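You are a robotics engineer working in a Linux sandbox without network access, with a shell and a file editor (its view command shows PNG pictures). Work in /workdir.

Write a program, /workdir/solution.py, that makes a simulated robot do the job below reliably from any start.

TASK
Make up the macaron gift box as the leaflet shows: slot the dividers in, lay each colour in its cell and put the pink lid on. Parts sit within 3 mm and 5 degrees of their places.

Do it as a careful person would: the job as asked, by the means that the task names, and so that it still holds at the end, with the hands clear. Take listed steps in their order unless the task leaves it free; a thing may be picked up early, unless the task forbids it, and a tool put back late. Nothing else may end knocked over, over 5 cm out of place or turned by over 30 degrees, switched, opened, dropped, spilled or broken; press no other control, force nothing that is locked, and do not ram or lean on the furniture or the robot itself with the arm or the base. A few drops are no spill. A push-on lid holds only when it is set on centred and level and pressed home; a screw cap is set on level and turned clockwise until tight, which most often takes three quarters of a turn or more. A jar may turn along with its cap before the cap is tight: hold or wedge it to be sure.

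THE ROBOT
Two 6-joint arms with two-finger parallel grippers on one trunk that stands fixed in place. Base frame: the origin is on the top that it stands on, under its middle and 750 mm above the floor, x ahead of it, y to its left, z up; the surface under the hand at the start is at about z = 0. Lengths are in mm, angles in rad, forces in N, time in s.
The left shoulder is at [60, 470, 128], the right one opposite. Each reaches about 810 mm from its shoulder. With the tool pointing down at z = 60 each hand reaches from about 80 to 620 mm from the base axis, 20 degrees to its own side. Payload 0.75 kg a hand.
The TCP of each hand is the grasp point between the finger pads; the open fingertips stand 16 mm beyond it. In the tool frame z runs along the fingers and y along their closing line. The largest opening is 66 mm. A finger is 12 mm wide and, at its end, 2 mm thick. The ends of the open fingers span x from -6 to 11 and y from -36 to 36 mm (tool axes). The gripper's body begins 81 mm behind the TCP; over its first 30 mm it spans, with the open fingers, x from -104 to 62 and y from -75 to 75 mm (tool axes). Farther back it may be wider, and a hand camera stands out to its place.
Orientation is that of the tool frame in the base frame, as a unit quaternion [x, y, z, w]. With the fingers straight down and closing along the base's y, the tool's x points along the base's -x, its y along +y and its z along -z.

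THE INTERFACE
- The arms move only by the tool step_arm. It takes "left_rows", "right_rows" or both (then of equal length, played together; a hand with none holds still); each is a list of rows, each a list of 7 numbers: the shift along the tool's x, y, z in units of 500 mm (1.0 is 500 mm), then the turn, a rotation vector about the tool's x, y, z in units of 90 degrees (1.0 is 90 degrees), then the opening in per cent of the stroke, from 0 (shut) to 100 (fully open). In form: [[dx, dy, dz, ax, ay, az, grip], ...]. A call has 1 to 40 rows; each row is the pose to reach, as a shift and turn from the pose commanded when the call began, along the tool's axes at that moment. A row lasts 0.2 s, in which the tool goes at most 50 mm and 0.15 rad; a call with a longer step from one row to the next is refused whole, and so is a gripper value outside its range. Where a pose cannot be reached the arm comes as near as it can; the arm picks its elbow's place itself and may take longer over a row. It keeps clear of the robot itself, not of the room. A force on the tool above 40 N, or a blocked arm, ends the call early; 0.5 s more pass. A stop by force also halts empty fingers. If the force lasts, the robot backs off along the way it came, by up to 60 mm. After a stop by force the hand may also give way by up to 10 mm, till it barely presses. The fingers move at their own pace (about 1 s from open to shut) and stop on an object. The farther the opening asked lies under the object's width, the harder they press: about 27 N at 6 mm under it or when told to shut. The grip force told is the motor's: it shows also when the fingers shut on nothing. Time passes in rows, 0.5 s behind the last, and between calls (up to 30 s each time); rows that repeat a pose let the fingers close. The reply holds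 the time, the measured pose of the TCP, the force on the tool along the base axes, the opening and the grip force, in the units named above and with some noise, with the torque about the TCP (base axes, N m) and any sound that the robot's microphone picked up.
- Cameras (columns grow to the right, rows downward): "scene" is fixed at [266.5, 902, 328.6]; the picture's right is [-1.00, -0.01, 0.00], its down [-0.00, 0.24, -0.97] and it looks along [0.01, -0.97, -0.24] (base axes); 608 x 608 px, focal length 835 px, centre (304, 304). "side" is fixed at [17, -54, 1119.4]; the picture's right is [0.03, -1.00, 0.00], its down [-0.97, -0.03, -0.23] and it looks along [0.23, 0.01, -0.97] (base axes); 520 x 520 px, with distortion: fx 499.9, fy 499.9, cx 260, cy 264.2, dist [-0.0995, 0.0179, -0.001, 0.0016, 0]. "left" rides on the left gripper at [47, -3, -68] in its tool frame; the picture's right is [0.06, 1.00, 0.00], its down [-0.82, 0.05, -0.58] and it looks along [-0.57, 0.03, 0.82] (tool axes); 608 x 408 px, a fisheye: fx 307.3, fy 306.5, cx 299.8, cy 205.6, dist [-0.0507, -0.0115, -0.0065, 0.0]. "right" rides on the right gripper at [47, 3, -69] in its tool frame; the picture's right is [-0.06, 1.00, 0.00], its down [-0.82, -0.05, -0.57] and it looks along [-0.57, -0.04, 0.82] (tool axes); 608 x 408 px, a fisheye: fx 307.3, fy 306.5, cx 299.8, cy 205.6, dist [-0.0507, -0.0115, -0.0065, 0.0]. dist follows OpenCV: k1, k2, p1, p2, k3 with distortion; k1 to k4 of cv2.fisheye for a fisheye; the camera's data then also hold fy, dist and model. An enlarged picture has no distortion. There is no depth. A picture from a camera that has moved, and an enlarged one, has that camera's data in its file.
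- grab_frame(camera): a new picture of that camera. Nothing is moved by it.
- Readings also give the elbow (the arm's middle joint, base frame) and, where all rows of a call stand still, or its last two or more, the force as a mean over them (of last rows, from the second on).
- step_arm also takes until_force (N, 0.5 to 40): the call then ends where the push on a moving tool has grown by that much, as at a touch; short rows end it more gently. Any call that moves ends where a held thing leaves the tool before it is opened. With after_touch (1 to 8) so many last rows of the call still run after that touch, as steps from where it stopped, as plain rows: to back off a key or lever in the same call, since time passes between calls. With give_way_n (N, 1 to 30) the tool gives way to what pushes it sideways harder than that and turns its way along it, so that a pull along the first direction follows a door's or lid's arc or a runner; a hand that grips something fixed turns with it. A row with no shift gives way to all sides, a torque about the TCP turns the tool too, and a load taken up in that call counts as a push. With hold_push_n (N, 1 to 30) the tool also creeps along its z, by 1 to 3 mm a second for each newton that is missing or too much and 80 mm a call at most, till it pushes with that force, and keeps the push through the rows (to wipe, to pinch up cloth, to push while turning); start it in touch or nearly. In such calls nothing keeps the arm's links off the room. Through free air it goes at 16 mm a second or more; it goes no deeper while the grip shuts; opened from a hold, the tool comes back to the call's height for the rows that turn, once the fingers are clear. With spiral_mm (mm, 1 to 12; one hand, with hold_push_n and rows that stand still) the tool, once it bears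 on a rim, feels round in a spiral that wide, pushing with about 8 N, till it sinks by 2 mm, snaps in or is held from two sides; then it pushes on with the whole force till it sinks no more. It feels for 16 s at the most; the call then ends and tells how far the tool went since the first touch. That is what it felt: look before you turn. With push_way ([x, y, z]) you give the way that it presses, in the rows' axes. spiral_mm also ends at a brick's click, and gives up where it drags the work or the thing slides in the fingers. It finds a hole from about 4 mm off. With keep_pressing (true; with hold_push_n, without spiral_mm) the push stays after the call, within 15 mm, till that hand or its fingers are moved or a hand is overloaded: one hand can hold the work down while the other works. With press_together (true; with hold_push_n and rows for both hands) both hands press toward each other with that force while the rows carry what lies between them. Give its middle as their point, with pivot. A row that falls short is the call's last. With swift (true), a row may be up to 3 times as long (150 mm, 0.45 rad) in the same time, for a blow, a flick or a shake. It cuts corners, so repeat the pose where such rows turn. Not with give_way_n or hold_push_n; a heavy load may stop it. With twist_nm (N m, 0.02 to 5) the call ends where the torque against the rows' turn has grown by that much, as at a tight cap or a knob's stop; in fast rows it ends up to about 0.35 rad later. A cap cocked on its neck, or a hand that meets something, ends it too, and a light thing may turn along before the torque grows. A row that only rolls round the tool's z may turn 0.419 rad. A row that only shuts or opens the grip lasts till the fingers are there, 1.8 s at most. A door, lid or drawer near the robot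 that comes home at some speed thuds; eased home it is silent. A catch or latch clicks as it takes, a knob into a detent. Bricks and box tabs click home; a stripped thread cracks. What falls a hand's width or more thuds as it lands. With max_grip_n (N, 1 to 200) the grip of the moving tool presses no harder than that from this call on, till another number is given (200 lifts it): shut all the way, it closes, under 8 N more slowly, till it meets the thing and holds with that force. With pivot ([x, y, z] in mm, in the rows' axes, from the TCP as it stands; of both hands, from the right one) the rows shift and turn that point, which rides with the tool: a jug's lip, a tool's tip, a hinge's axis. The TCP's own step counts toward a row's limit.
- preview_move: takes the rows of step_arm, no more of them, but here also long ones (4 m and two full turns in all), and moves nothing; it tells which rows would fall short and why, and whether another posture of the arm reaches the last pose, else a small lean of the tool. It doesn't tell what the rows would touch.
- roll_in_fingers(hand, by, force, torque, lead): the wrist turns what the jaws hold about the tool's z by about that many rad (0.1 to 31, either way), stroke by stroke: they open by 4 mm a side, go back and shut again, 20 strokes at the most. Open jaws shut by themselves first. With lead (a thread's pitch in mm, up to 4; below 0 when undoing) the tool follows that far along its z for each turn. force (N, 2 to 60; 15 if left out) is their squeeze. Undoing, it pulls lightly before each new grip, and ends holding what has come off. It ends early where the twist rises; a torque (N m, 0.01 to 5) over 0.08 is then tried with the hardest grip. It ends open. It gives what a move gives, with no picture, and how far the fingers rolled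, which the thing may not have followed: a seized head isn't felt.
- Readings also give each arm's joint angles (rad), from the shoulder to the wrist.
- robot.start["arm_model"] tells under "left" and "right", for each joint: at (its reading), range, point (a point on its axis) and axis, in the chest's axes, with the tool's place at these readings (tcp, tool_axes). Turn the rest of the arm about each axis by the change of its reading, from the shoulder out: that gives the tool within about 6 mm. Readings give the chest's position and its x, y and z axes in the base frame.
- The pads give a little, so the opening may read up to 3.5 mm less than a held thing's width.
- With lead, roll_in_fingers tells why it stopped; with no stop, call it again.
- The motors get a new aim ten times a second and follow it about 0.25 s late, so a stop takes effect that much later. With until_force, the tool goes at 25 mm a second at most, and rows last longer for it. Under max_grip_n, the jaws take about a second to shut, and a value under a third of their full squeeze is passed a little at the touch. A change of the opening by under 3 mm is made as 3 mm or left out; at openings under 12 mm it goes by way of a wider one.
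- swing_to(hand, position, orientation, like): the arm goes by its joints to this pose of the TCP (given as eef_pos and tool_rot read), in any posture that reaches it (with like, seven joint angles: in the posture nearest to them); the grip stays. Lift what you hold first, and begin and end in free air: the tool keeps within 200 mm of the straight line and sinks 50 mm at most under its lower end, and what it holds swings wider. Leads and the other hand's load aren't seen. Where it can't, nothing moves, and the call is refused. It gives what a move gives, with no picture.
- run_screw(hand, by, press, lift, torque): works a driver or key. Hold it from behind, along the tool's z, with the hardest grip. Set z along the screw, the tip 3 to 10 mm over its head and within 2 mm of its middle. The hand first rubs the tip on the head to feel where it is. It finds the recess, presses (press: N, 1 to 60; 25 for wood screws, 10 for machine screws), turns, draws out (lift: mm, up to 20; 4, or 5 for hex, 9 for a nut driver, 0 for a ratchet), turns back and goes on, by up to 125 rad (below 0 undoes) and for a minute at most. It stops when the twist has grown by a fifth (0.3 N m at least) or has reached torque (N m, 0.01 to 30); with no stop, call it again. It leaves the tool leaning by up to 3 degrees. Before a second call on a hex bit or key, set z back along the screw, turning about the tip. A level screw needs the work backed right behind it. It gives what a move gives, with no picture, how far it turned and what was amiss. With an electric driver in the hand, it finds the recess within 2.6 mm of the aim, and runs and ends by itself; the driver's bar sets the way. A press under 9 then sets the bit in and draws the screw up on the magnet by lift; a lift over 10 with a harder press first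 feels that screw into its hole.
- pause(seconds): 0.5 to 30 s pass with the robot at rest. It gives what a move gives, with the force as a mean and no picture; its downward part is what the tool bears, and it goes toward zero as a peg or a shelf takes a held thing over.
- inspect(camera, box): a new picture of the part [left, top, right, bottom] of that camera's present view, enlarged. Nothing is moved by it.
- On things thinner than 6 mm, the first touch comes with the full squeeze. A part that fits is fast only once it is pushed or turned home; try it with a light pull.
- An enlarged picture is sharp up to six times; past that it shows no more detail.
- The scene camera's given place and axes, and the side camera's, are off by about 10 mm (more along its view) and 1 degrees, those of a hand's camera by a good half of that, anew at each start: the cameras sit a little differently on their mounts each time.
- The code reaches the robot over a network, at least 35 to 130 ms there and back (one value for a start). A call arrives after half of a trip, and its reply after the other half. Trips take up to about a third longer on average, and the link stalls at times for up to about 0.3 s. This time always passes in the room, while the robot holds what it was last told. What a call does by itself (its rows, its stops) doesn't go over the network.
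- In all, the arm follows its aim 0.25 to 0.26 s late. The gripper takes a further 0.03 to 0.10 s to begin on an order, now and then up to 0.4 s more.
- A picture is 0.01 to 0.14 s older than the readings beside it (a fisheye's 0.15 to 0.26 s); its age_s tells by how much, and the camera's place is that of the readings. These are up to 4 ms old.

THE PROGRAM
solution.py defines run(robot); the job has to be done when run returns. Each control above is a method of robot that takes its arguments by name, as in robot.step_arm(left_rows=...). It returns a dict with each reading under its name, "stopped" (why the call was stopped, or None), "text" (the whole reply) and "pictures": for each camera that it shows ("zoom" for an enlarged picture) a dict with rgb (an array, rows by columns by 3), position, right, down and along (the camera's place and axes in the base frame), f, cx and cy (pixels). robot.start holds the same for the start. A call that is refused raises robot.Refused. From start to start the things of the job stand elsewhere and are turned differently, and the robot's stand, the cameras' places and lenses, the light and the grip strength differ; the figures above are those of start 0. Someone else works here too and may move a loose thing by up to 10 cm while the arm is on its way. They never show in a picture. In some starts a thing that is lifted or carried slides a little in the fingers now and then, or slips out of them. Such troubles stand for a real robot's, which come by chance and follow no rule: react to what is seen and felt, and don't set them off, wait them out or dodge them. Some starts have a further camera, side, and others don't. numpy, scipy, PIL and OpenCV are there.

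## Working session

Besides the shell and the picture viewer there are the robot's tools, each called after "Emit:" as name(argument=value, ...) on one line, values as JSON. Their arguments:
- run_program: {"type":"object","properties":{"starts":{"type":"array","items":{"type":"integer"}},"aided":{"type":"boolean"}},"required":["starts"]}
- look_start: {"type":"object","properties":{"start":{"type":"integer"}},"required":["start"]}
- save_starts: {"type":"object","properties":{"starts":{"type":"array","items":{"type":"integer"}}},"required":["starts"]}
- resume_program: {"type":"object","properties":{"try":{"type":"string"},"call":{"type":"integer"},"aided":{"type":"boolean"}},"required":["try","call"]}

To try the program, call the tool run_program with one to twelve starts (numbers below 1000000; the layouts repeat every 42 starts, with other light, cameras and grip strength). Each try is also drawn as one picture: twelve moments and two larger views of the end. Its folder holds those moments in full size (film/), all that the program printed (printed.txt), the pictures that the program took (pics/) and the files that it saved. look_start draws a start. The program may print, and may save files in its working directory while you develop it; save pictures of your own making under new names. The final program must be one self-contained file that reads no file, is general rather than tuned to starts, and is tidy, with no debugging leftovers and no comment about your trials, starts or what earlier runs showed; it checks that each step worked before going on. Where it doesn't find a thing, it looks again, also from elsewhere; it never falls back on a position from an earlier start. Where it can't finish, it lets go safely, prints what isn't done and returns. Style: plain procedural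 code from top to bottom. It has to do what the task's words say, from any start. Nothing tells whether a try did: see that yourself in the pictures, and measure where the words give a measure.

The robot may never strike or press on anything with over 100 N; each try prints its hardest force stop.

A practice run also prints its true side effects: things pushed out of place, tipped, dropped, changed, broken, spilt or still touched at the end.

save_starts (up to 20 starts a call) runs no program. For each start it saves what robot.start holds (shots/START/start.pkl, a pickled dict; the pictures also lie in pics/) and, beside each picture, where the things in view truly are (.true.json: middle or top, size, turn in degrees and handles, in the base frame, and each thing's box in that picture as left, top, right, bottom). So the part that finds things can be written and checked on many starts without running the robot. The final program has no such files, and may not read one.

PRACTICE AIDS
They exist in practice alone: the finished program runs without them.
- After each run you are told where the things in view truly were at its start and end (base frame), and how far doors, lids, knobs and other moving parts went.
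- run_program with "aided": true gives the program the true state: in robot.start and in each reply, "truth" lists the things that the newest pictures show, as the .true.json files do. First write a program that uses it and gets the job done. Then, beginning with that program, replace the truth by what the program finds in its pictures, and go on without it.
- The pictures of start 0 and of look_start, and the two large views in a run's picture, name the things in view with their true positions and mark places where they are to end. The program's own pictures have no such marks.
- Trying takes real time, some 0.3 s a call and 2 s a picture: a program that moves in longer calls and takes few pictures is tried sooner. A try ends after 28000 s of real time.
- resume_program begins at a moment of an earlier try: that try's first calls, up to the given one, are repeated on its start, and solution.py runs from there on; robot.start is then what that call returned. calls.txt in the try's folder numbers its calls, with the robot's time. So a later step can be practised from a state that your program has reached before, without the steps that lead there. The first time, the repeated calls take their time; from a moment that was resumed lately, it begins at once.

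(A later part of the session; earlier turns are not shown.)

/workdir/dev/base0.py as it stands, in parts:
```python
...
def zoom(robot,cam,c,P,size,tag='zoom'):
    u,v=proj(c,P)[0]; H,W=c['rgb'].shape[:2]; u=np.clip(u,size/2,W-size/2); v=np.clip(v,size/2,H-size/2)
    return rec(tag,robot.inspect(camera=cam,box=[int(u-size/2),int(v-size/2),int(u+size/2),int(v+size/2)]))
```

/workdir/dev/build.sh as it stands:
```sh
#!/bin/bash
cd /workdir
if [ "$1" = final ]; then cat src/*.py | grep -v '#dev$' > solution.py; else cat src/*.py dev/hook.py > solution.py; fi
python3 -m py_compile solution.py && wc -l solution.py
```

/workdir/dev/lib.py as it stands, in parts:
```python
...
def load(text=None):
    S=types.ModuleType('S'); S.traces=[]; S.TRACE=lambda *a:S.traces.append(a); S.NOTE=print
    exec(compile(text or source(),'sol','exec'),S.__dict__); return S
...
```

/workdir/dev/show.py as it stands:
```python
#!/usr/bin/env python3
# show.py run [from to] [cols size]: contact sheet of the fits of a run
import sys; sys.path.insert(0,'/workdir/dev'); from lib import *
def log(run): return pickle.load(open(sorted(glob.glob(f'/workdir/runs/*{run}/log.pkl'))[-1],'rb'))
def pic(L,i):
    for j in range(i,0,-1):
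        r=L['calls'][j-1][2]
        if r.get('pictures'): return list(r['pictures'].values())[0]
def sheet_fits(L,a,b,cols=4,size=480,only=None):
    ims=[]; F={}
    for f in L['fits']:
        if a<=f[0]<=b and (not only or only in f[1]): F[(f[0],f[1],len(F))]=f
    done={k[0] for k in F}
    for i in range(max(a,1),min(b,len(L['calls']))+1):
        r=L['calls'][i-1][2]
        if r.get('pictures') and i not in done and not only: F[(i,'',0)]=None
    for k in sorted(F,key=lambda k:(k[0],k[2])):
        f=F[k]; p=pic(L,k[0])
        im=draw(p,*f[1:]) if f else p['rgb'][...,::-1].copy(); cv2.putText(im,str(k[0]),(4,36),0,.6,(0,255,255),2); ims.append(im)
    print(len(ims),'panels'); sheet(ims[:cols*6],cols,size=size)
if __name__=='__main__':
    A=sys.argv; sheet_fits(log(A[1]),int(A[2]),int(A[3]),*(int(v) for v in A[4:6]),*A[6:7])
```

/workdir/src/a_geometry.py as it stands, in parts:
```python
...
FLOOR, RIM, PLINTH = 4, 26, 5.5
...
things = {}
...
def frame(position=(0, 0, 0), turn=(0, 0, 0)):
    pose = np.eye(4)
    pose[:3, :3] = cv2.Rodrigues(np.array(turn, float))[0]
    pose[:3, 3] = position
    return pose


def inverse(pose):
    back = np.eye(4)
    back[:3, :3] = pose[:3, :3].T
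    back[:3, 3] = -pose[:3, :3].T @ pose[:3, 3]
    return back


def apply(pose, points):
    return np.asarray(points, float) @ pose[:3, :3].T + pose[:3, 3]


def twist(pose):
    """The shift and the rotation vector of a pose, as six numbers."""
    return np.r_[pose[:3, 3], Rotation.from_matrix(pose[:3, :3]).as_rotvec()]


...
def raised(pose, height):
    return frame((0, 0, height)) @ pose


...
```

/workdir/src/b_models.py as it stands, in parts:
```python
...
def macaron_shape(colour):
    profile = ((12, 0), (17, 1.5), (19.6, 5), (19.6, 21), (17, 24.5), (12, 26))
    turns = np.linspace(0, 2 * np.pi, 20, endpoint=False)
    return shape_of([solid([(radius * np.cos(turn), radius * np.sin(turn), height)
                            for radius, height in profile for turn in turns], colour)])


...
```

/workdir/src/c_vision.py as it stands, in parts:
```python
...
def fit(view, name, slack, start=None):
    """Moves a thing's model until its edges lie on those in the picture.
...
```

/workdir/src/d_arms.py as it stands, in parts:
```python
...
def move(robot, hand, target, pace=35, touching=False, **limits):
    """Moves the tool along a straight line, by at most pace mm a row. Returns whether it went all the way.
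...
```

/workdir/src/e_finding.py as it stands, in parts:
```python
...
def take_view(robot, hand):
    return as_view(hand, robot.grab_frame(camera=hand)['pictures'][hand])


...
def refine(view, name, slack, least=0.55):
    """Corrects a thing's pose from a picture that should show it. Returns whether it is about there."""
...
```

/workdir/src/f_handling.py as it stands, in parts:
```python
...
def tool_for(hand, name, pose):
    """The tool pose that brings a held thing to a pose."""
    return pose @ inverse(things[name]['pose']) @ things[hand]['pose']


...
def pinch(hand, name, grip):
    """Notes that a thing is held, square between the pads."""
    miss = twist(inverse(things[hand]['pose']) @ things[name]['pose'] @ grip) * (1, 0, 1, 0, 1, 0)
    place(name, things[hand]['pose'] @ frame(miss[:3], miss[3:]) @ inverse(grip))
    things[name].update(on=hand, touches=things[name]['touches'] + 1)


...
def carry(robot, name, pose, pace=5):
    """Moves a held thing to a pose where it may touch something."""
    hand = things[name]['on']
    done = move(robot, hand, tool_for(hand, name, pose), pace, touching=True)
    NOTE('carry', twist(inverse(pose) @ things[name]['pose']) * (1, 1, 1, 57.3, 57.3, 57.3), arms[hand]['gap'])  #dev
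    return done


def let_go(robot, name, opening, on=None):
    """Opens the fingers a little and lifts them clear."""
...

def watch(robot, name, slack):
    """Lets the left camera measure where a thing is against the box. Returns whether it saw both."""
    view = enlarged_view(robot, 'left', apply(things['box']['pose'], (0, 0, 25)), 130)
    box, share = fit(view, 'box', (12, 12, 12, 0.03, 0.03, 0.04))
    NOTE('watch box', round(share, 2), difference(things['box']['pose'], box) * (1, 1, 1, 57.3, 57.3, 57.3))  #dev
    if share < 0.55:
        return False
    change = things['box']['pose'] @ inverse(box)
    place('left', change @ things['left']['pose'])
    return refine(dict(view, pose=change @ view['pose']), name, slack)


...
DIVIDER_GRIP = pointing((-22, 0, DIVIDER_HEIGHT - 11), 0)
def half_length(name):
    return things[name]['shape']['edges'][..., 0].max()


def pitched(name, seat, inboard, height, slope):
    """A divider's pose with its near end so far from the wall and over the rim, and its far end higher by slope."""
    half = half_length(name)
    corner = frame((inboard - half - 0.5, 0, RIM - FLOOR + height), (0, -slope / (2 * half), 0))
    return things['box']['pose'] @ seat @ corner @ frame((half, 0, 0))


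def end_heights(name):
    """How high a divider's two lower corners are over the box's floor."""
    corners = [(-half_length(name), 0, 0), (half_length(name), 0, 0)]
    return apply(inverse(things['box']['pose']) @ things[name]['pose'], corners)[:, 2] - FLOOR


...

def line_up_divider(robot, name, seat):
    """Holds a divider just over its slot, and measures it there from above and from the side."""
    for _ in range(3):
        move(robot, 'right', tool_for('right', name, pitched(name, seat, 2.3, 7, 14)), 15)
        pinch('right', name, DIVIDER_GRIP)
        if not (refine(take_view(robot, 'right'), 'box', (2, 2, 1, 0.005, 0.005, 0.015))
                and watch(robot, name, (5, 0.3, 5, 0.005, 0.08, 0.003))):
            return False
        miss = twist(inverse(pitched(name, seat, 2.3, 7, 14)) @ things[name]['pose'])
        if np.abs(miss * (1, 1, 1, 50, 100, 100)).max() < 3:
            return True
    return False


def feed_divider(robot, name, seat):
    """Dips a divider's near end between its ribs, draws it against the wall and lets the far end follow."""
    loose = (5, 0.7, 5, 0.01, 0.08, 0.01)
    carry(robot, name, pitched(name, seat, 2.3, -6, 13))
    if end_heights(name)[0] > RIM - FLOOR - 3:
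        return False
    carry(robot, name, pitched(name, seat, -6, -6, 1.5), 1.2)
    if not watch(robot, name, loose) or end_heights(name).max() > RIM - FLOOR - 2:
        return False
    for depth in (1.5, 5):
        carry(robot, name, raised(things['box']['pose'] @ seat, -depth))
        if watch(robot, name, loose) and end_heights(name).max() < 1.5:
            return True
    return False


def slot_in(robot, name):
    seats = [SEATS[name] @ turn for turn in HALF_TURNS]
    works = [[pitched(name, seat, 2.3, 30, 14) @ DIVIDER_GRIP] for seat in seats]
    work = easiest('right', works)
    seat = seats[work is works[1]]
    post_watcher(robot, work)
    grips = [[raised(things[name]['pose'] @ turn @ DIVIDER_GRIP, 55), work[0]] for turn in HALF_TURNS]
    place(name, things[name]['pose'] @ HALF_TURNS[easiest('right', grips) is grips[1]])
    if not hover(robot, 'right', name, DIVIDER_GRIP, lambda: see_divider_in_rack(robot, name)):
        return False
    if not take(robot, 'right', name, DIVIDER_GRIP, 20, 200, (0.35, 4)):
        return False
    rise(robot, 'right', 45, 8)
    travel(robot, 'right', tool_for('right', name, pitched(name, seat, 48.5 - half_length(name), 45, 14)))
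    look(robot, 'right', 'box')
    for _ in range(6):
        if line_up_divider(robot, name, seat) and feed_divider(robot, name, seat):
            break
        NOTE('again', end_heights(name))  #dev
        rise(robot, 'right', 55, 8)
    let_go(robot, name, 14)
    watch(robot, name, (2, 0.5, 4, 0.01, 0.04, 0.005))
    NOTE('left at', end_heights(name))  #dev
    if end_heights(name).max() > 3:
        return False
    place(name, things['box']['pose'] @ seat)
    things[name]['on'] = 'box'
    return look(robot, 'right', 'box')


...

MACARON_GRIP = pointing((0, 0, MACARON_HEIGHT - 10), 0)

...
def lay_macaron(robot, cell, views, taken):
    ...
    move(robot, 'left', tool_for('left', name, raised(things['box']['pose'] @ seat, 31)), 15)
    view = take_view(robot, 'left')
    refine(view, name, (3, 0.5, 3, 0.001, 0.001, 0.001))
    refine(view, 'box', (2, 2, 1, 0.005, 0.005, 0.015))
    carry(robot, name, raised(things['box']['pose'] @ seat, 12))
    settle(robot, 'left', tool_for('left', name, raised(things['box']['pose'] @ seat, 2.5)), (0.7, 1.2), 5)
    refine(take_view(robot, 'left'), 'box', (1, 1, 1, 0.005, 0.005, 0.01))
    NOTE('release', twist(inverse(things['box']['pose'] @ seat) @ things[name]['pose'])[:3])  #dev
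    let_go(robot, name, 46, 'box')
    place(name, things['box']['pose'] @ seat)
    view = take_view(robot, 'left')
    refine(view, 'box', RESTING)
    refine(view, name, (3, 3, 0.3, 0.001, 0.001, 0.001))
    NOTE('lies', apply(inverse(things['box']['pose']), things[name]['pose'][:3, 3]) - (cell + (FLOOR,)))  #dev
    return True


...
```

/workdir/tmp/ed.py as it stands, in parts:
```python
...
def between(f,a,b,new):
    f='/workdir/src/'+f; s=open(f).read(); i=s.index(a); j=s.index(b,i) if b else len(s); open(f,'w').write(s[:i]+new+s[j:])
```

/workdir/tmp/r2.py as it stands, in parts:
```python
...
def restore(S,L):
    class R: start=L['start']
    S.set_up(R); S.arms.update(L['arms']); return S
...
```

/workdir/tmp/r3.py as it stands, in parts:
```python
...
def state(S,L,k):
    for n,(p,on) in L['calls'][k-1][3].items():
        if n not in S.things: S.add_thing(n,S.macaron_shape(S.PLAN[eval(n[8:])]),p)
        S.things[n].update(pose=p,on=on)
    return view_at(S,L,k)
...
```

```bash
cd /workdir && grep -v calibrated runs/014_start0/notes.txt | cut -c1-130 | tail -62; echo; grep -v calibrated runs/014_start1/notes.txt | cut -c1-200 | grep -E 'again|left at|macaron|release|lies|take|box move|cpu|no post|cut'
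```

```text
[135] take short divider 2 0.8 [0.14 0.35 1.02]
[141] refine right box 0.93 [ 0.07 -0.45 -0.29 -0.13  0.04 -0.03]
[142] watch box 0.95 [1.93 0.75 0.35 0.01 0.25 0.15]
[142] refine left short divider 2 1.0 [ 0.17  0.09  0.15  0.    0.17 -0.1 ]
[143] carry [-0.72 -0.19 -0.32 -0.05 -0.18 -0.  ] 0.8
[144] carry [ 0.95  0.13  1.39  0.1  -0.19 -0.08] 0.8
[145] watch box 0.95 [ 3.46 -2.8   0.32  0.07  0.25 -1.25]
[145] refine left short divider 2 0.83 [ 4.21  0.06  0.49 -0.1  -0.74  0.02]
[145] again [17.19 20.26]
[148] refine right box 0.93 [ 0.63 -3.89  0.29  0.08  0.04 -1.33]
[149] watch box 0.96 [ 1.42  0.98 -0.51  0.06  0.18  0.02]
[149] refine left short divider 2 1.0 [-3.97  0.   -0.24  0.02  0.7  -0.08]
[151] refine right box 0.92 [ 0.16  0.32 -0.21  0.01 -0.06 -0.07]
[152] watch box 0.96 [ 1.32  0.83 -0.18  0.03  0.25  0.08]
[152] refine left short divider 2 0.98 [-0.26  0.04 -0.12  0.02  0.01 -0.06]
[153] carry [-3.59  0.79 -1.8   0.21  0.58 -0.14] 0.8
[154] carry [ 0.69 -0.37  0.48 -0.18 -0.28  0.02] 0.8
[155] watch box 0.95 [ 3.07 -2.99 -0.12  0.08  0.26 -1.15]
[155] refine left short divider 2 0.87 [ 5.35  0.07  0.86 -0.1  -0.58  0.1 ]
[156] carry [ 0.99 -1.27  1.93 -0.09 -0.4  -0.19] 0.8
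[157] watch box 0.94 [ 3.37 -3.51 -0.44  0.07  0.26 -0.49]
[157] refine left short divider 2 0.43 [ 2.38  0.15  0.65 -0.04  1.35 -0.18]
[158] carry [ 1.49 -1.8   5.28 -0.42 -0.53 -0.09] 0.8
[159] watch box 0.93 [ 3.67 -2.86 -0.34  0.11  0.23 -0.38]
[159] refine left short divider 2 0.41 [ 2.99  0.16  0.91 -0.08 -0.5  -0.35]
[159] again [-0.17  0.73]
[162] refine right box 0.93 [ 2.25 -3.51 -0.01  0.08  0.05 -0.23]
[163] watch box 0.94 [ 1.53  0.86 -0.05 -0.02  0.15  0.13]
[163] refine left short divider 2 1.0 [-5.19  0.   -0.86 -0.    0.57 -0.07]
[164] carry [-0.58  0.93  0.94 -0.01  0.18  0.19] 0.8
[165] carry [ 0.22  0.07  0.71 -0.17 -0.46 -0.31] 0.8
[166] watch box 0.94 [ 3.08 -3.6  -0.23  0.03  0.18 -1.57]
[166] refine left short divider 2 0.97 [ 3.95  0.17  0.66 -0.08 -1.38 -0.07]
[166] again [15.91 20.52]
[169] refine right box 0.9 [ 0.26 -4.7   0.09  0.06 -0.1  -1.48]
[170] watch box 0.95 [ 0.82  1.07 -0.08 -0.06  0.36 -0.11]
[170] refine left short divider 2 1.0 [-3.98  0.02 -0.29  0.02  1.38 -0.08]
[171] carry [-0.28  0.28 -0.91  0.12  0.16  0.06] 0.8
[172] carry [ 0.42 -0.69  1.32 -0.09  0.01 -0.14] 0.8
[173] watch box 0.9 [ 2.75 -3.4  -0.54 -0.01  0.39 -1.56]
[173] refine left short divider 2 0.84 [ 4.85  0.26  0.83 -0.05 -1.1  -0.11]
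[173] again [17.3  20.66]
[176] refine right box 0.91 [ 0.97 -4.55 -0.14  0.02  0.03 -1.52]
[177] watch box 0.9 [ 0.95  0.41 -0.25 -0.18  0.35 -0.03]
[177] refine left short divider 2 0.98 [-4.95 -0.04 -0.88  0.01  0.94 -0.03]
[178] carry [ 1.   -0.41  0.26  0.08 -0.06  0.01] 0.8
[179] carry [ 0.15 -0.91  1.97 -0.13 -0.3  -0.17] 0.8
[180] watch box 0.94 [ 2.9  -3.97 -0.41 -0.14  0.34 -1.53]
[180] refine left short divider 2 0.91 [ 5.6   0.25  0.75 -0.07 -0.98 -0.09]
[180] again [17.75 21.41]
[183] refine right box 0.91 [ 1.16 -4.56  0.13 -0.01  0.06 -1.45]
[184] watch box 0.94 [ 0.89  0.2  -0.51 -0.13  0.27 -0.09]
[184] refine left short divider 2 1.0 [-5.25  0.02 -0.67  0.05  1.03 -0.03]
[185] carry [-0.31 -0.44  0.01  0.23 -0.11 -0.22] 0.8
[186] carry [ 1.01 -0.53  1.59 -0.13 -0.43  0.1 ] 0.8
[187] watch box 0.93 [ 2.6  -3.68 -0.5  -0.14  0.28 -1.45]
[187] refine left short divider 2 0.91 [ 4.33  0.32  0.86  0.01 -1.33 -0.09]
[187] again [17.08 21.55]
[193] watch box 0.88 [ 2.69 -4.02 -0.33 -0.21  0.26 -1.58]
[193] refine left short divider 2 0 [-0. -0.  0.  0.  0.  0.]
[193] left at [38.   42.43]
[193] cpu 67

[44] box move right [440.88 -44.18   0.16] [220. -10.   0.] 15.0 541.8301831622541
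[57] take box 2.0 [ 0.12 -0.52  1.26]
[76] take long divider 0.8 [-0.29  1.2   0.07]
[84] again [19.45 32.07]
[98] left at [ 0.42 -0.75]
[111] take short divider 1 0.8 [ 1.55  0.68 -0.07]
[125] again [-0.42  0.39]
[139] left at [-0.08  0.03]
[152] take short divider 2 1.0 [ 0.75 -0.36 -0.69]
[172] left at [-0.08  1.01]
[185] take short divider 3 0.8 [-0.41 -0.83 -0.98]
[202] left at [0.24 0.51]
[203] box move right [236.17 -27.67  -0.66] [220. -10.   0.] 15.0 541.8301831622541
[212] take box 2.0 [ 0.21  0.33 -0.04]
[222] macaron (-75, 25) 7 [[236.0, 324.0, 4.0], [296.0, 168.0, 4.0], [592.0, -188.0, 4.0], [628.0, -112.0, 4.0]]
[224] refine left macaron (-75, 25) 0.97 [-0.71 -2.93  3.63  0.   -0.    0.  ]
[230] take macaron (-75, 25) 39.6 [ 0.47  1.62 -0.99]
[235] refine left macaron (-75, 25) 0.98 [ 0.36  0.04 -1.35 -0.   -0.   -0.  ]
[239] release [0.14 0.39 3.58]
[244] refine left macaron (-75, 25) 0.61 [ 1.53 -0.14  0.21 -0.    0.   -0.  ]
[244] lies [-1.18 -0.99  0.21]
[244] macaron (-25, 25) 8 [[224.0, 176.0, 4.0], [308.0, 316.0, 4.0], [628.0, -144.0, 4.0], [592.0, -224.0, 4.0], [608.0, -40.0, 4.0], [200.0, 652.0, 4.0]]
[246] refine left macaron (-25, 25) 0.98 [-1.12 -3.    3.92  0.   -0.    0.  ]
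[251] cut short left stopped in row 1 (left hand): the held thing left the tool; the commanded pose is now the measured one 
[253] take macaron (-25, 25) 26.7 [ 0.47 -0.68  4.81]
[256] cpu 71
```

```bash
cd /workdir && python3 dev/show.py 014_start1 222 256 3 600; python3 - <<'EOF'
import sys; sys.path.insert(0,'/workdir/dev'); from show import *
L=log('014_start1')
for i in range(245,257):
    n,a,r,_=L['calls'][i-1]
    print(i,n,{k:v for k,v in a.items() if 'rows' not in k},len(a.get('left_rows',[])),r.get('left_eef_pos'),r.get('left_finger_gap'),r.get('left_grasp_force'),r.get('left_force'),r.get('stopped'))
EOF
```

```text
8 panels
245 step_arm {} 11 [226.3, 169.4, 91.6] 65.7 0.0 [1.0, -3.5, -0.4] None
246 grab_frame {'camera': 'left'} 0 None None None None None
247 step_arm {} 4 [223.7, 173.7, 59.8] 55.6 0.0 [0.7, 0.6, 2.1] None
248 step_arm {} 5 [223.5, 173.0, 39.0] 55.6 0.0 [0.1, 0.6, 2.5] None
249 step_arm {} 2 [223.2, 173.4, 40.8] 55.6 0.1 [0.3, -0.1, -1.3] None
250 step_arm {'max_grip_n': 3} 3 [223.6, 172.3, 42.7] 37.3 1.8 [1.3, -0.1, 0.3] None
251 step_arm {} 1 [223.3, 171.7, 44.8] 33.0 2.3 [-0.7, 1.2, 2.5] stopped in row 1 (left hand): the held thing left the tool; the commanded pose is now the measured one
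252 step_arm {} 1 [223.6, 172.0, 45.4] 26.7 1.8 [0.2, 1.8, 3.1] None
253 step_arm {} 1 [223.6, 171.9, 45.5] 26.7 1.8 [-0.6, 1.2, 2.2] None
254 step_arm {'max_grip_n': 200} 3 [223.2, 171.6, 45.5] 55.6 0.1 [-0.5, 0.6, 0.3] None
255 step_arm {} 1 [223.2, 171.6, 45.5] 55.6 0.2 [0.4, 0.2, -0.8] None
256 step_arm {} 4 [224.7, 170.5, 90.4] 55.6 0.2 [-1.1, -1.0, -1.6] None
```

View /workdir/tmp/a.png

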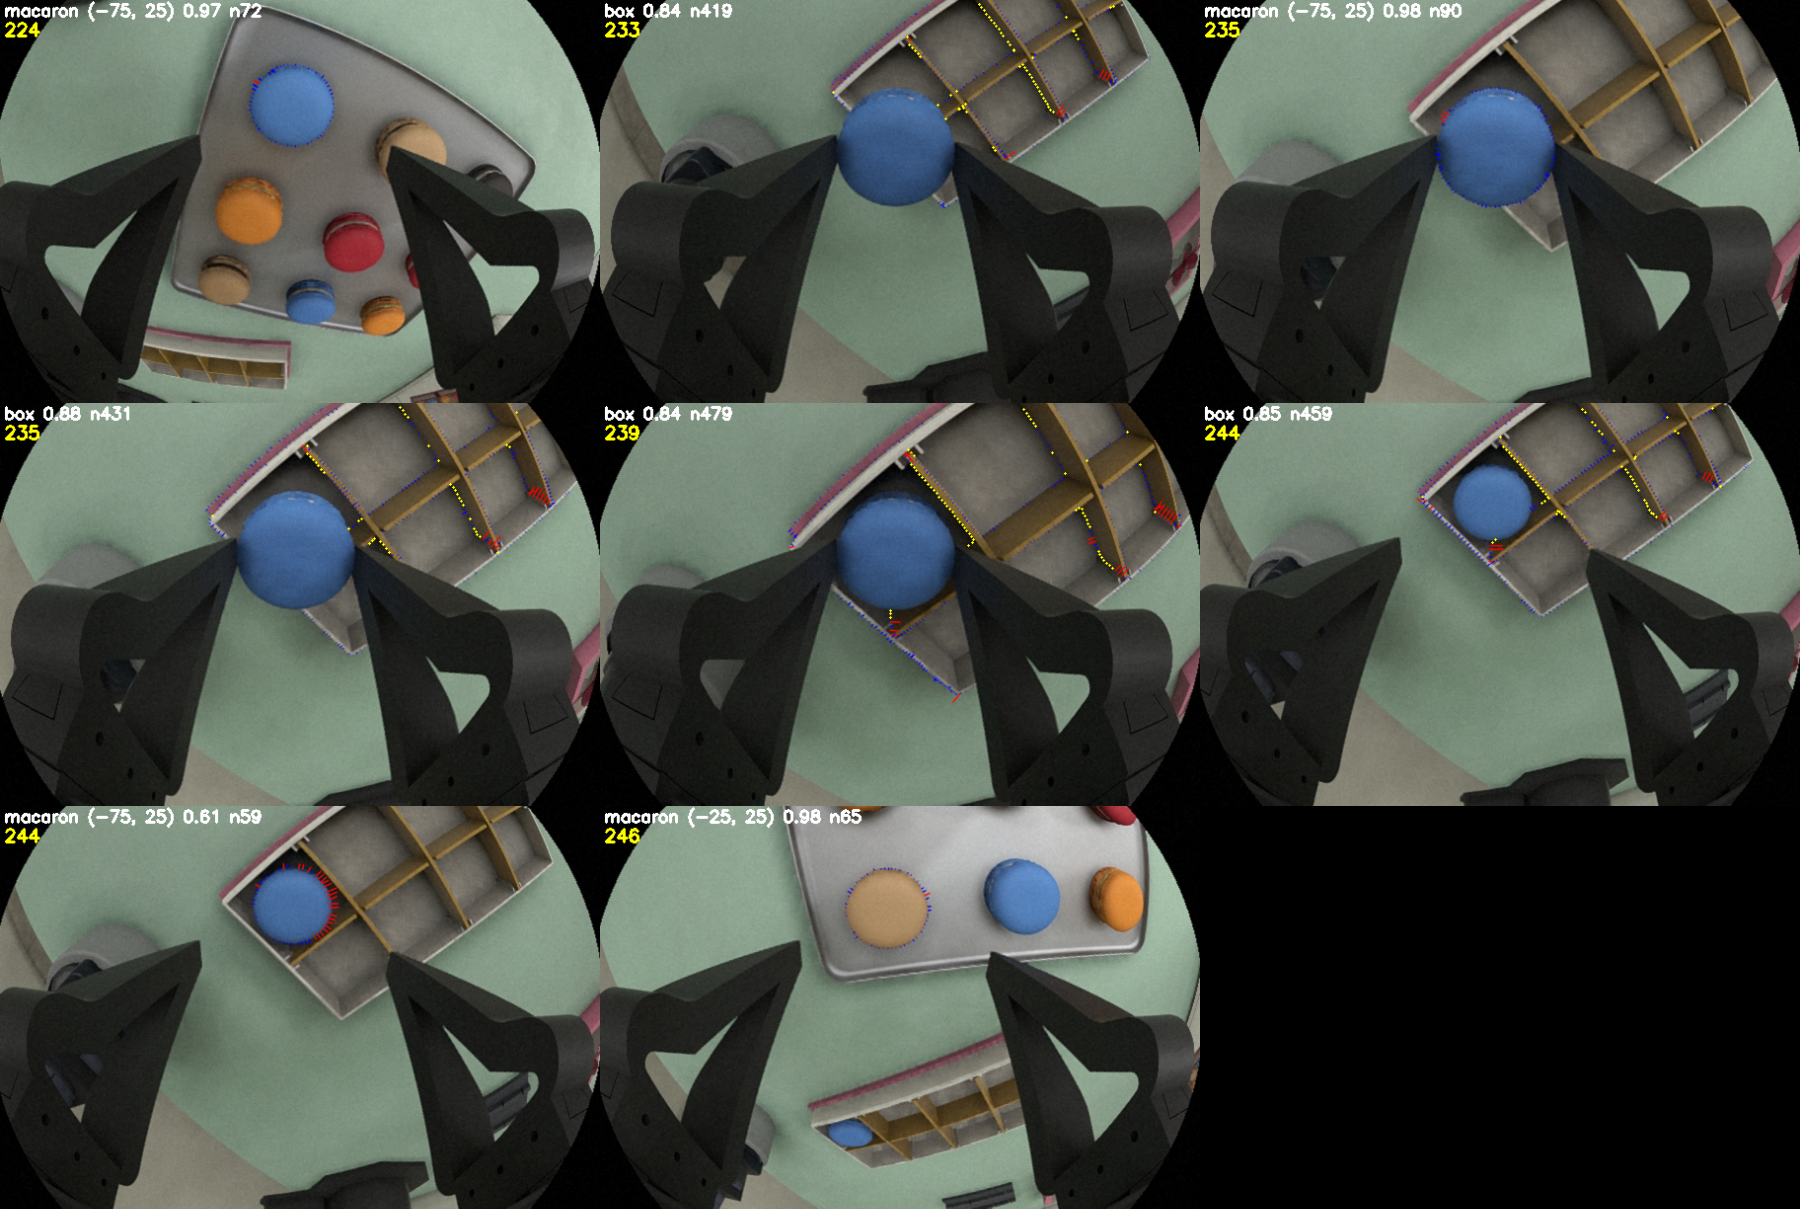

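```bash
cd /workdir && python3 - <<'EOF'
import json
t=json.load(open('shots/0/pics/000_scene.true.json'))
for x in t['things']: print(x['name'],x['centre'],x['box'])
EOF
cat > solution.py <<'EOF'
import pickle
def run(robot):
    out=[]
    for t in robot.start['truth'] if isinstance(robot.start.get('truth'),list) else []:
        pass
    for box in ([250,400,350,500],[330,400,430,500],[170,400,270,500],[200,340,300,440],[290,340,390,440]):
        out.append(robot.inspect(camera='scene',box=box)['pictures']['zoom'])
    pickle.dump(out,open('zoom.pkl','wb'))
EOF
```

```text
gift box [252.0, -35.0, 13.0] [248, 350, 438, 434]
long divider [288.0, -325.0, 20.0] [310, 299, 318, 346]
short divider [192.0, -332.0, 20.0] [372, 307, 382, 337]
short divider [224.0, -330.0, 20.0] [352, 307, 360, 337]
short divider [256.0, -327.0, 20.0] [332, 306, 338, 337]
red macaron [297.0, 273.0, 17.0] [262, 478, 313, 523]
orange macaron [393.0, 236.0, 17.0] [154, 457, 202, 498]
blue macaron [201.0, 311.0, 17.0] [383, 502, 437, 551]
beige macaron [259.0, 177.0, 17.0] [311, 436, 356, 474]
blue macaron [326.0, 206.0, 17.0] [236, 446, 282, 486]
beige macaron [268.0, 340.0, 17.0] [294, 517, 351, 568]
red macaron [364.0, 303.0, 17.0] [173, 491, 227, 538]
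orange macaron [230.0, 244.0, 17.0] [344, 466, 393, 509]
gift box lid [478.0, -359.0, 26.0] [141, 290, 249, 345]
square tray [297.0, 273.0, 6.0] [120, 439, 486, 608]
black macaron [335.0, 369.0, 17.0] [197, 534, 257, 588]
```

```bash
cd /workdir && cat > solution.py <<'EOF'
import pickle
def run(robot):
    out=[]
    for box in ([360,475,460,575],[272,492,372,592],[238,450,338,550],[318,438,418,538]):
        out.append(robot.inspect(camera='scene',box=box)['pictures']['zoom'])
    pickle.dump(out,open('zoom.pkl','wb'))
EOF
```

```text
(no output)
```

Emit:
run_program(starts=[0])

```text
start 0: the program ran to its end; ended at 1 s after 4 calls; force stops 0; side effects: none; picture: runs/015_start0/film.png
truly, at the start (base frame, mm): gift box middle [252.0, -35.0, 13.0], turned 130.0 degrees; long divider middle [288.0, -325.0, 20.0], turned -86.0 degrees; short divider middle [192.0, -332.0, 20.0], turned -86.0 degrees; short divider middle [224.0, -330.0, 20.0], turned -86.0 degrees; short divider middle [256.0, -327.0, 20.0], turned -86.0 degrees; red macaron middle [297.0, 273.0, 17.0], turned -67.0 degrees; orange macaron middle [393.0, 236.0, 17.0], turned -30.0 degrees; blue macaron middle [201.0, 311.0, 17.0], turned 7.0 degrees; beige macaron middle [259.0, 177.0, 17.0], turned 44.0 degrees; blue macaron middle [326.0, 206.0, 17.0], turned -56.0 degrees; beige macaron middle [268.0, 340.0, 17.0], turned -19.0 degrees; red macaron middle [364.0, 303.0, 17.0], turned 18.0 degrees; orange macaron middle [230.0, 244.0, 17.0], turned 55.0 degrees; gift box lid middle [478.0, -359.0, 26.0], turned 115.0 degrees; square tray middle [297.0, 273.0, 6.0], turned -67.0 degrees; black macaron middle [335.0, 369.0, 17.0], turned -67.0 degrees
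truly, at the end (base frame, mm): gift box middle [252.0, -35.0, 13.0], turned 130.0 degrees; long divider middle [288.0, -325.0, 20.0], turned -86.0 degrees; short divider middle [192.0, -332.0, 20.0], turned -86.0 degrees; short divider middle [224.0, -330.0, 20.0], turned -86.0 degrees; short divider middle [256.0, -327.0, 20.0], turned -86.0 degrees; red macaron middle [297.0, 273.0, 17.0], turned -67.0 degrees; orange macaron middle [393.0, 236.0, 17.0], turned -30.0 degrees; blue macaron middle [201.0, 311.0, 17.0], turned 7.0 degrees; beige macaron middle [259.0, 177.0, 17.0], turned 44.0 degrees; blue macaron middle [326.0, 206.0, 17.0], turned -56.0 degrees; beige macaron middle [268.0, 340.0, 17.0], turned -19.0 degrees; red macaron middle [364.0, 303.0, 17.0], turned 18.0 degrees; orange macaron middle [230.0, 244.0, 17.0], turned 55.0 degrees; gift box lid middle [478.0, -359.0, 26.0], turned 115.0 degrees; square tray middle [297.0, 273.0, 6.0], turned -67.0 degrees; black macaron middle [335.0, 369.0, 17.0], turned -67.0 degrees
```

```bash
cd /workdir && cat dev/lib.py | head -60; python3 - <<'EOF'
import pickle,cv2,numpy as np
Z=pickle.load(open('runs/015_start0/zoom.pkl','rb'))
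print({k:v for k,v in Z[0].items() if k!='rgb'})
im=np.vstack([np.hstack([z['rgb'] for z in Z[:2]]),np.hstack([z['rgb'] for z in Z[2:]])])
cv2.imwrite('tmp/a.png',im[...,::-1])
EOF
```

```text
import sys,glob,pickle,time,types
import numpy as np, cv2
np.set_printoptions(precision=2,suppress=True,linewidth=200)
def source(): return ''.join(open(f).read() for f in sorted(glob.glob('/workdir/src/*.py')))
def draw(view,name,samples,scores,r,share,change,scale=1):
    im=cv2.resize(view['rgb'][...,::-1],None,fx=scale,fy=scale,interpolation=cv2.INTER_CUBIC).copy(); k=0
    for p,n,s in zip(samples['pixels'],samples['normals'],scores):
        q=(p+.5)*scale-.5
        if s>.4:
            e=r[k]; k+=1
            cv2.line(im,tuple((q*16).astype(int).tolist()),tuple(((q-n*e*scale*4)*16).astype(int).tolist()),(255,0,0) if abs(e)<1.2 else (0,0,255),1,cv2.LINE_AA,4)
        else: cv2.circle(im,tuple(q.round().astype(int).tolist()),1,(0,255,255),-1)
    cv2.putText(im,'%s %.2f n%d'%(name,share,len(scores)),(4,16),0,.55,(255,255,255),2)
    return im
def load(text=None):
    S=types.ModuleType('S'); S.traces=[]; S.TRACE=lambda *a:S.traces.append(a); S.NOTE=print
    exec(compile(text or source(),'sol','exec'),S.__dict__); return S
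def sheet(ims,cols,out='/workdir/tmp/a.png',size=None):
    if size: ims=[cv2.resize(i,None,fx=size/i.shape[1],fy=size/i.shape[1],interpolation=cv2.INTER_AREA) for i in ims]
    rows=[]
    for a in range(0,len(ims),cols):
        r=ims[a:a+cols]; h=max(i.shape[0] for i in r); rows.append(np.hstack([cv2.copyMakeBorder(i,0,h-i.shape[0],0,0,0) for i in r]))
    w=max(r.shape[1] for r in rows); cv2.imwrite(out,np.vstack([cv2.copyMakeBorder(r,0,0,0,w-r.shape[1],0) for r in rows]))
{'position': array([266.5, 902. , 328.6]), 'right': array([-0.9999, -0.0119,  0.    ]), 'down': array([-0.0028,  0.2357, -0.9718]), 'along': array([ 0.0116, -0.9718, -0.2357]), 'f': 5078.2, 'cx': -340.5, 'cy': -1039.7, 'age_s': 0.055}
```

View /workdir/tmp/a.png

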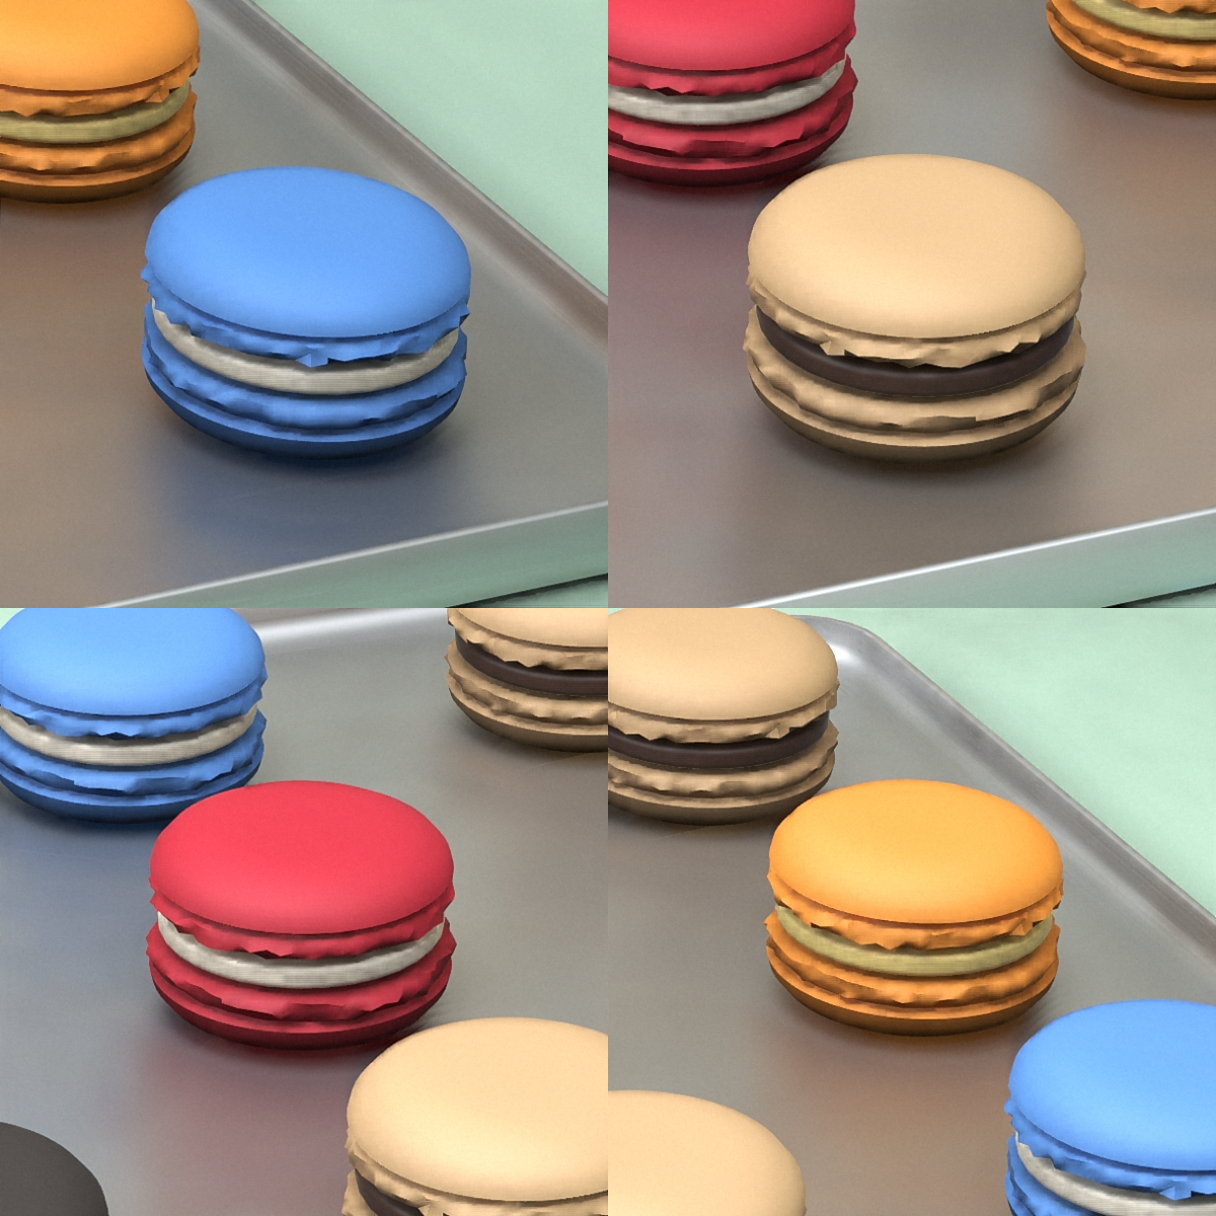

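```bash
cd /workdir && cat > tmp/e1.py <<'EOF'
import sys; sys.path.insert(0,'/workdir/tmp'); from ed import *
sub('b_models.py',"((12, 0), (17, 1.5), (19.6, 5), (19.6, 21), (17, 24.5), (12, 26))","((13.5, 0), (18.1, 2.2), (20.2, 5.8), (20.2, 20.2), (18.1, 23.8), (13.5, 26))")
sub('f_handling.py',"def watch(robot, name, slack):","def watch(robot, name, slack, least=0.55):")
sub('f_handling.py',"view['pose']), name, slack)\n","view['pose']), name, slack, least)\n")
between('f_handling.py','def line_up_divider','def slot_in','''def line_up_divider(robot, name, seat):
    """Holds a divider just over its slot, and measures it there from above and from the side."""
    for _ in range(3):
        move(robot, 'right', tool_for('right', name, pitched(name, seat, 2.3, 7, 13)), 15)
        pinch('right', name, DIVIDER_GRIP)
        if not (refine(take_view(robot, 'right'), 'box', (3, 3, 1, 0.005, 0.005, 0.02))
                and watch(robot, name, (5, 0.3, 5, 0.005, 0.08, 0.003))):
            return False
        miss = twist(inverse(pitched(name, seat, 2.3, 7, 13)) @ things[name]['pose'])
        if np.abs(miss * (1, 1, 1, 50, 100, 100)).max() < 3:
            return True
    return False


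def feed_divider(robot, name, seat):
    """Dips a divider's near end between its ribs and keeps it against the wall while the far end follows.

    The box slides along a little. It is drawn away from its middle, so that it doesn't turn.
    """
    loose, inside = (4, 0.7, 5, 0.01, 0.08, 0.01), RIM - FLOOR - 2.5
    carry(robot, name, pitched(name, seat, 2.3, -6, 13))
    if end_heights(name)[0] > inside:
        return False
    outward = things['box']['pose'][:3, :3] @ apply(seat, (-half_length(name), 0, -FLOOR)) / half_length(name)
    carry(robot, name, frame(4.5 * outward) @ pitched(name, seat, -0.5, -6, 1), 1.5)
    for _ in range(2):
        if not (refine(take_view(robot, 'right'), 'box', (4, 4, 1, 0.005, 0.005, 0.02)) and watch(robot, name, loose)):
            return False
        if end_heights(name).max() < inside:
            break
        carry(robot, name, pitched(name, seat, -1, -6, 0))
    else:
        return False
    for depth in (1.5, 5):
        carry(robot, name, raised(things['box']['pose'] @ seat, -depth))
        if watch(robot, name, loose, 0.25) and end_heights(name).max() < 1.5:
            return True
    return False


''')
sub('f_handling.py',"pitched(name, seat, 2.3, 30, 14)","pitched(name, seat, 2.3, 30, 13)")
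sub('f_handling.py',"half_length(name), 45, 14)","half_length(name), 45, 13)")
sub('f_handling.py',"watch(robot, name, (2, 0.5, 4, 0.01, 0.04, 0.005))","watch(robot, name, (2, 0.5, 4, 0.01, 0.04, 0.005), 0.25)")
sub('f_handling.py',"MACARON_HEIGHT - 10","MACARON_HEIGHT - 11.5")
sub('f_handling.py',"let_go(robot, name, 46, 'box')","let_go(robot, name, 45, 'box')")
EOF
python3 tmp/e1.py && dev/build.sh && cat > tmp/t1.py <<'EOF'
import sys; sys.path.insert(0,'/workdir/tmp'); from r3 import *
L=log('014_start1'); S=restore(load(),L)
for k,n in ((224,'macaron (-75, 25)'),(235,'macaron (-75, 25)'),(244,'macaron (-75, 25)'),(246,'macaron (-25, 25)')):
    v=state(S,L,k); p,s=S.fit(v,n,(8,8,4,.001,.001,.001)); print(k,s,p[:3,3],S.things[n]['pose'][:3,3])
EOF
python3 tmp/t1.py
```

```text
1350 solution.py
224 1.0 [233.2  323.14   4.94] [236. 324.   4.]
235 1.0 [138.44  -8.4   33.5 ] [139.02  -7.28  36.58]
244 0.9672131147540983 [139.57  -8.99   5.15] [139.18  -6.67   3.99]
246 1.0 [221.19 177.01   5.13] [224. 176.   4.]
```

Emit:
run_program(starts=[0,1])

```text
start 0: the program ran to its end; ended at 759 s after 414 calls; force stops 0; side effects: none; picture: runs/016_start0/film.png
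truly, at the start (base frame, mm): gift box middle [252.0, -35.0, 13.0], turned 130.0 degrees; long divider middle [288.0, -325.0, 20.0], turned -86.0 degrees; short divider middle [192.0, -332.0, 20.0], turned -86.0 degrees; short divider middle [224.0, -330.0, 20.0], turned -86.0 degrees; short divider middle [256.0, -327.0, 20.0], turned -86.0 degrees; red macaron middle [297.0, 273.0, 17.0], turned -67.0 degrees; orange macaron middle [393.0, 236.0, 17.0], turned -30.0 degrees; blue macaron middle [201.0, 311.0, 17.0], turned 7.0 degrees; beige macaron middle [259.0, 177.0, 17.0], turned 44.0 degrees; blue macaron middle [326.0, 206.0, 17.0], turned -56.0 degrees; beige macaron middle [268.0, 340.0, 17.0], turned -19.0 degrees; red macaron middle [364.0, 303.0, 17.0], turned 18.0 degrees; orange macaron middle [230.0, 244.0, 17.0], turned 55.0 degrees; gift box lid middle [478.0, -359.0, 26.0], turned 115.0 degrees; square tray middle [297.0, 273.0, 6.0], turned -67.0 degrees; black macaron middle [335.0, 369.0, 17.0], turned -67.0 degrees
truly, at the end (base frame, mm): gift box middle [238.0, -23.0, 13.0], turned -164.0 degrees; long divider middle [238.0, -23.0, 16.0], turned 16.0 degrees; short divider middle [190.0, -37.0, 16.0], turned -74.0 degrees; short divider middle [286.0, -9.0, 16.0], turned -74.0 degrees; short divider middle [238.0, -23.0, 16.0], turned -74.0 degrees; red macaron middle [255.0, 8.0, 17.0], turned -95.0 degrees; orange macaron middle [221.0, -54.0, 17.0], turned -73.0 degrees; blue macaron middle [158.0, -19.0, 17.0], turned 39.0 degrees; beige macaron middle [206.0, -6.0, 17.0], turned 32.0 degrees; blue macaron middle [269.0, -39.0, 17.0], turned -83.0 degrees; beige macaron middle [317.0, -25.0, 17.0], turned -47.0 degrees; red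 macaron middle [174.0, -69.0, 17.0], turned -25.0 degrees; orange macaron middle [303.0, 22.0, 17.0], turned 42.0 degrees; gift box lid middle [238.0, -23.0, 32.0], turned 16.0 degrees; black macaron middle [335.0, 369.0, 17.0], turned -67.0 degrees; divider rack middle [242.0, -328.0, 8.0], turned -86.0 degrees
True
True
True

start 1: the program ran to its end; ended at 734 s after 417 calls; force stops 0; side effects: none; picture: runs/016_start1/film.png
truly, at the start (base frame, mm): gift box middle [445.0, -43.0, 13.0], turned 111.0 degrees; long divider middle [316.0, -350.0, 20.0], turned -80.0 degrees; short divider middle [221.0, -367.0, 20.0], turned -80.0 degrees; short divider middle [253.0, -362.0, 20.0], turned -80.0 degrees; short divider middle [284.0, -356.0, 20.0], turned -80.0 degrees; red macaron middle [303.0, 245.0, 17.0], turned -95.0 degrees; orange macaron middle [370.0, 167.0, 17.0], turned -58.0 degrees; blue macaron middle [237.0, 324.0, 17.0], turned -21.0 degrees; beige macaron middle [225.0, 178.0, 17.0], turned 16.0 degrees; blue macaron middle [298.0, 173.0, 17.0], turned -84.0 degrees; beige macaron middle [309.0, 318.0, 17.0], turned -47.0 degrees; red macaron middle [376.0, 240.0, 17.0], turned -10.0 degrees; orange macaron middle [231.0, 251.0, 17.0], turned 27.0 degrees; gift box lid middle [450.0, -351.0, 26.0], turned -80.0 degrees; square tray middle [303.0, 245.0, 6.0], turned -95.0 degrees; black macaron middle [382.0, 312.0, 17.0], turned -95.0 degrees
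truly, at the end (base frame, mm): gift box middle [239.0, -18.0, 13.0], turned -165.0 degrees; long divider middle [239.0, -18.0, 16.0], turned 15.0 degrees; short divider middle [191.0, -31.0, 16.0], turned -75.0 degrees; short divider middle [287.0, -5.0, 16.0], turned -75.0 degrees; short divider middle [239.0, -18.0, 16.0], turned -75.0 degrees; red macaron middle [257.0, 13.0, 17.0], turned -122.0 degrees; orange macaron middle [305.0, 25.0, 17.0], turned -73.0 degrees; blue macaron middle [160.0, -13.0, 17.0], turned -7.0 degrees; beige macaron middle [208.0, 0.0, 17.0], turned 3.0 degrees; blue macaron middle [269.0, -38.0, 17.0], turned -97.0 degrees; beige macaron middle [318.0, -22.0, 17.0], turned -75.0 degrees; red macaron middle [173.0, -63.0, 17.0], turned -38.0 degrees; orange macaron middle [221.0, -48.0, 17.0], turned -1.0 degrees; gift box lid middle [239.0, -17.0, 32.0], turned 15.0 degrees; divider rack middle [271.0, -358.0, 8.0], turned -80.0 degrees; black macaron middle [382.0, 312.0, 17.0], turned -95.0 degrees
True
True
True
```

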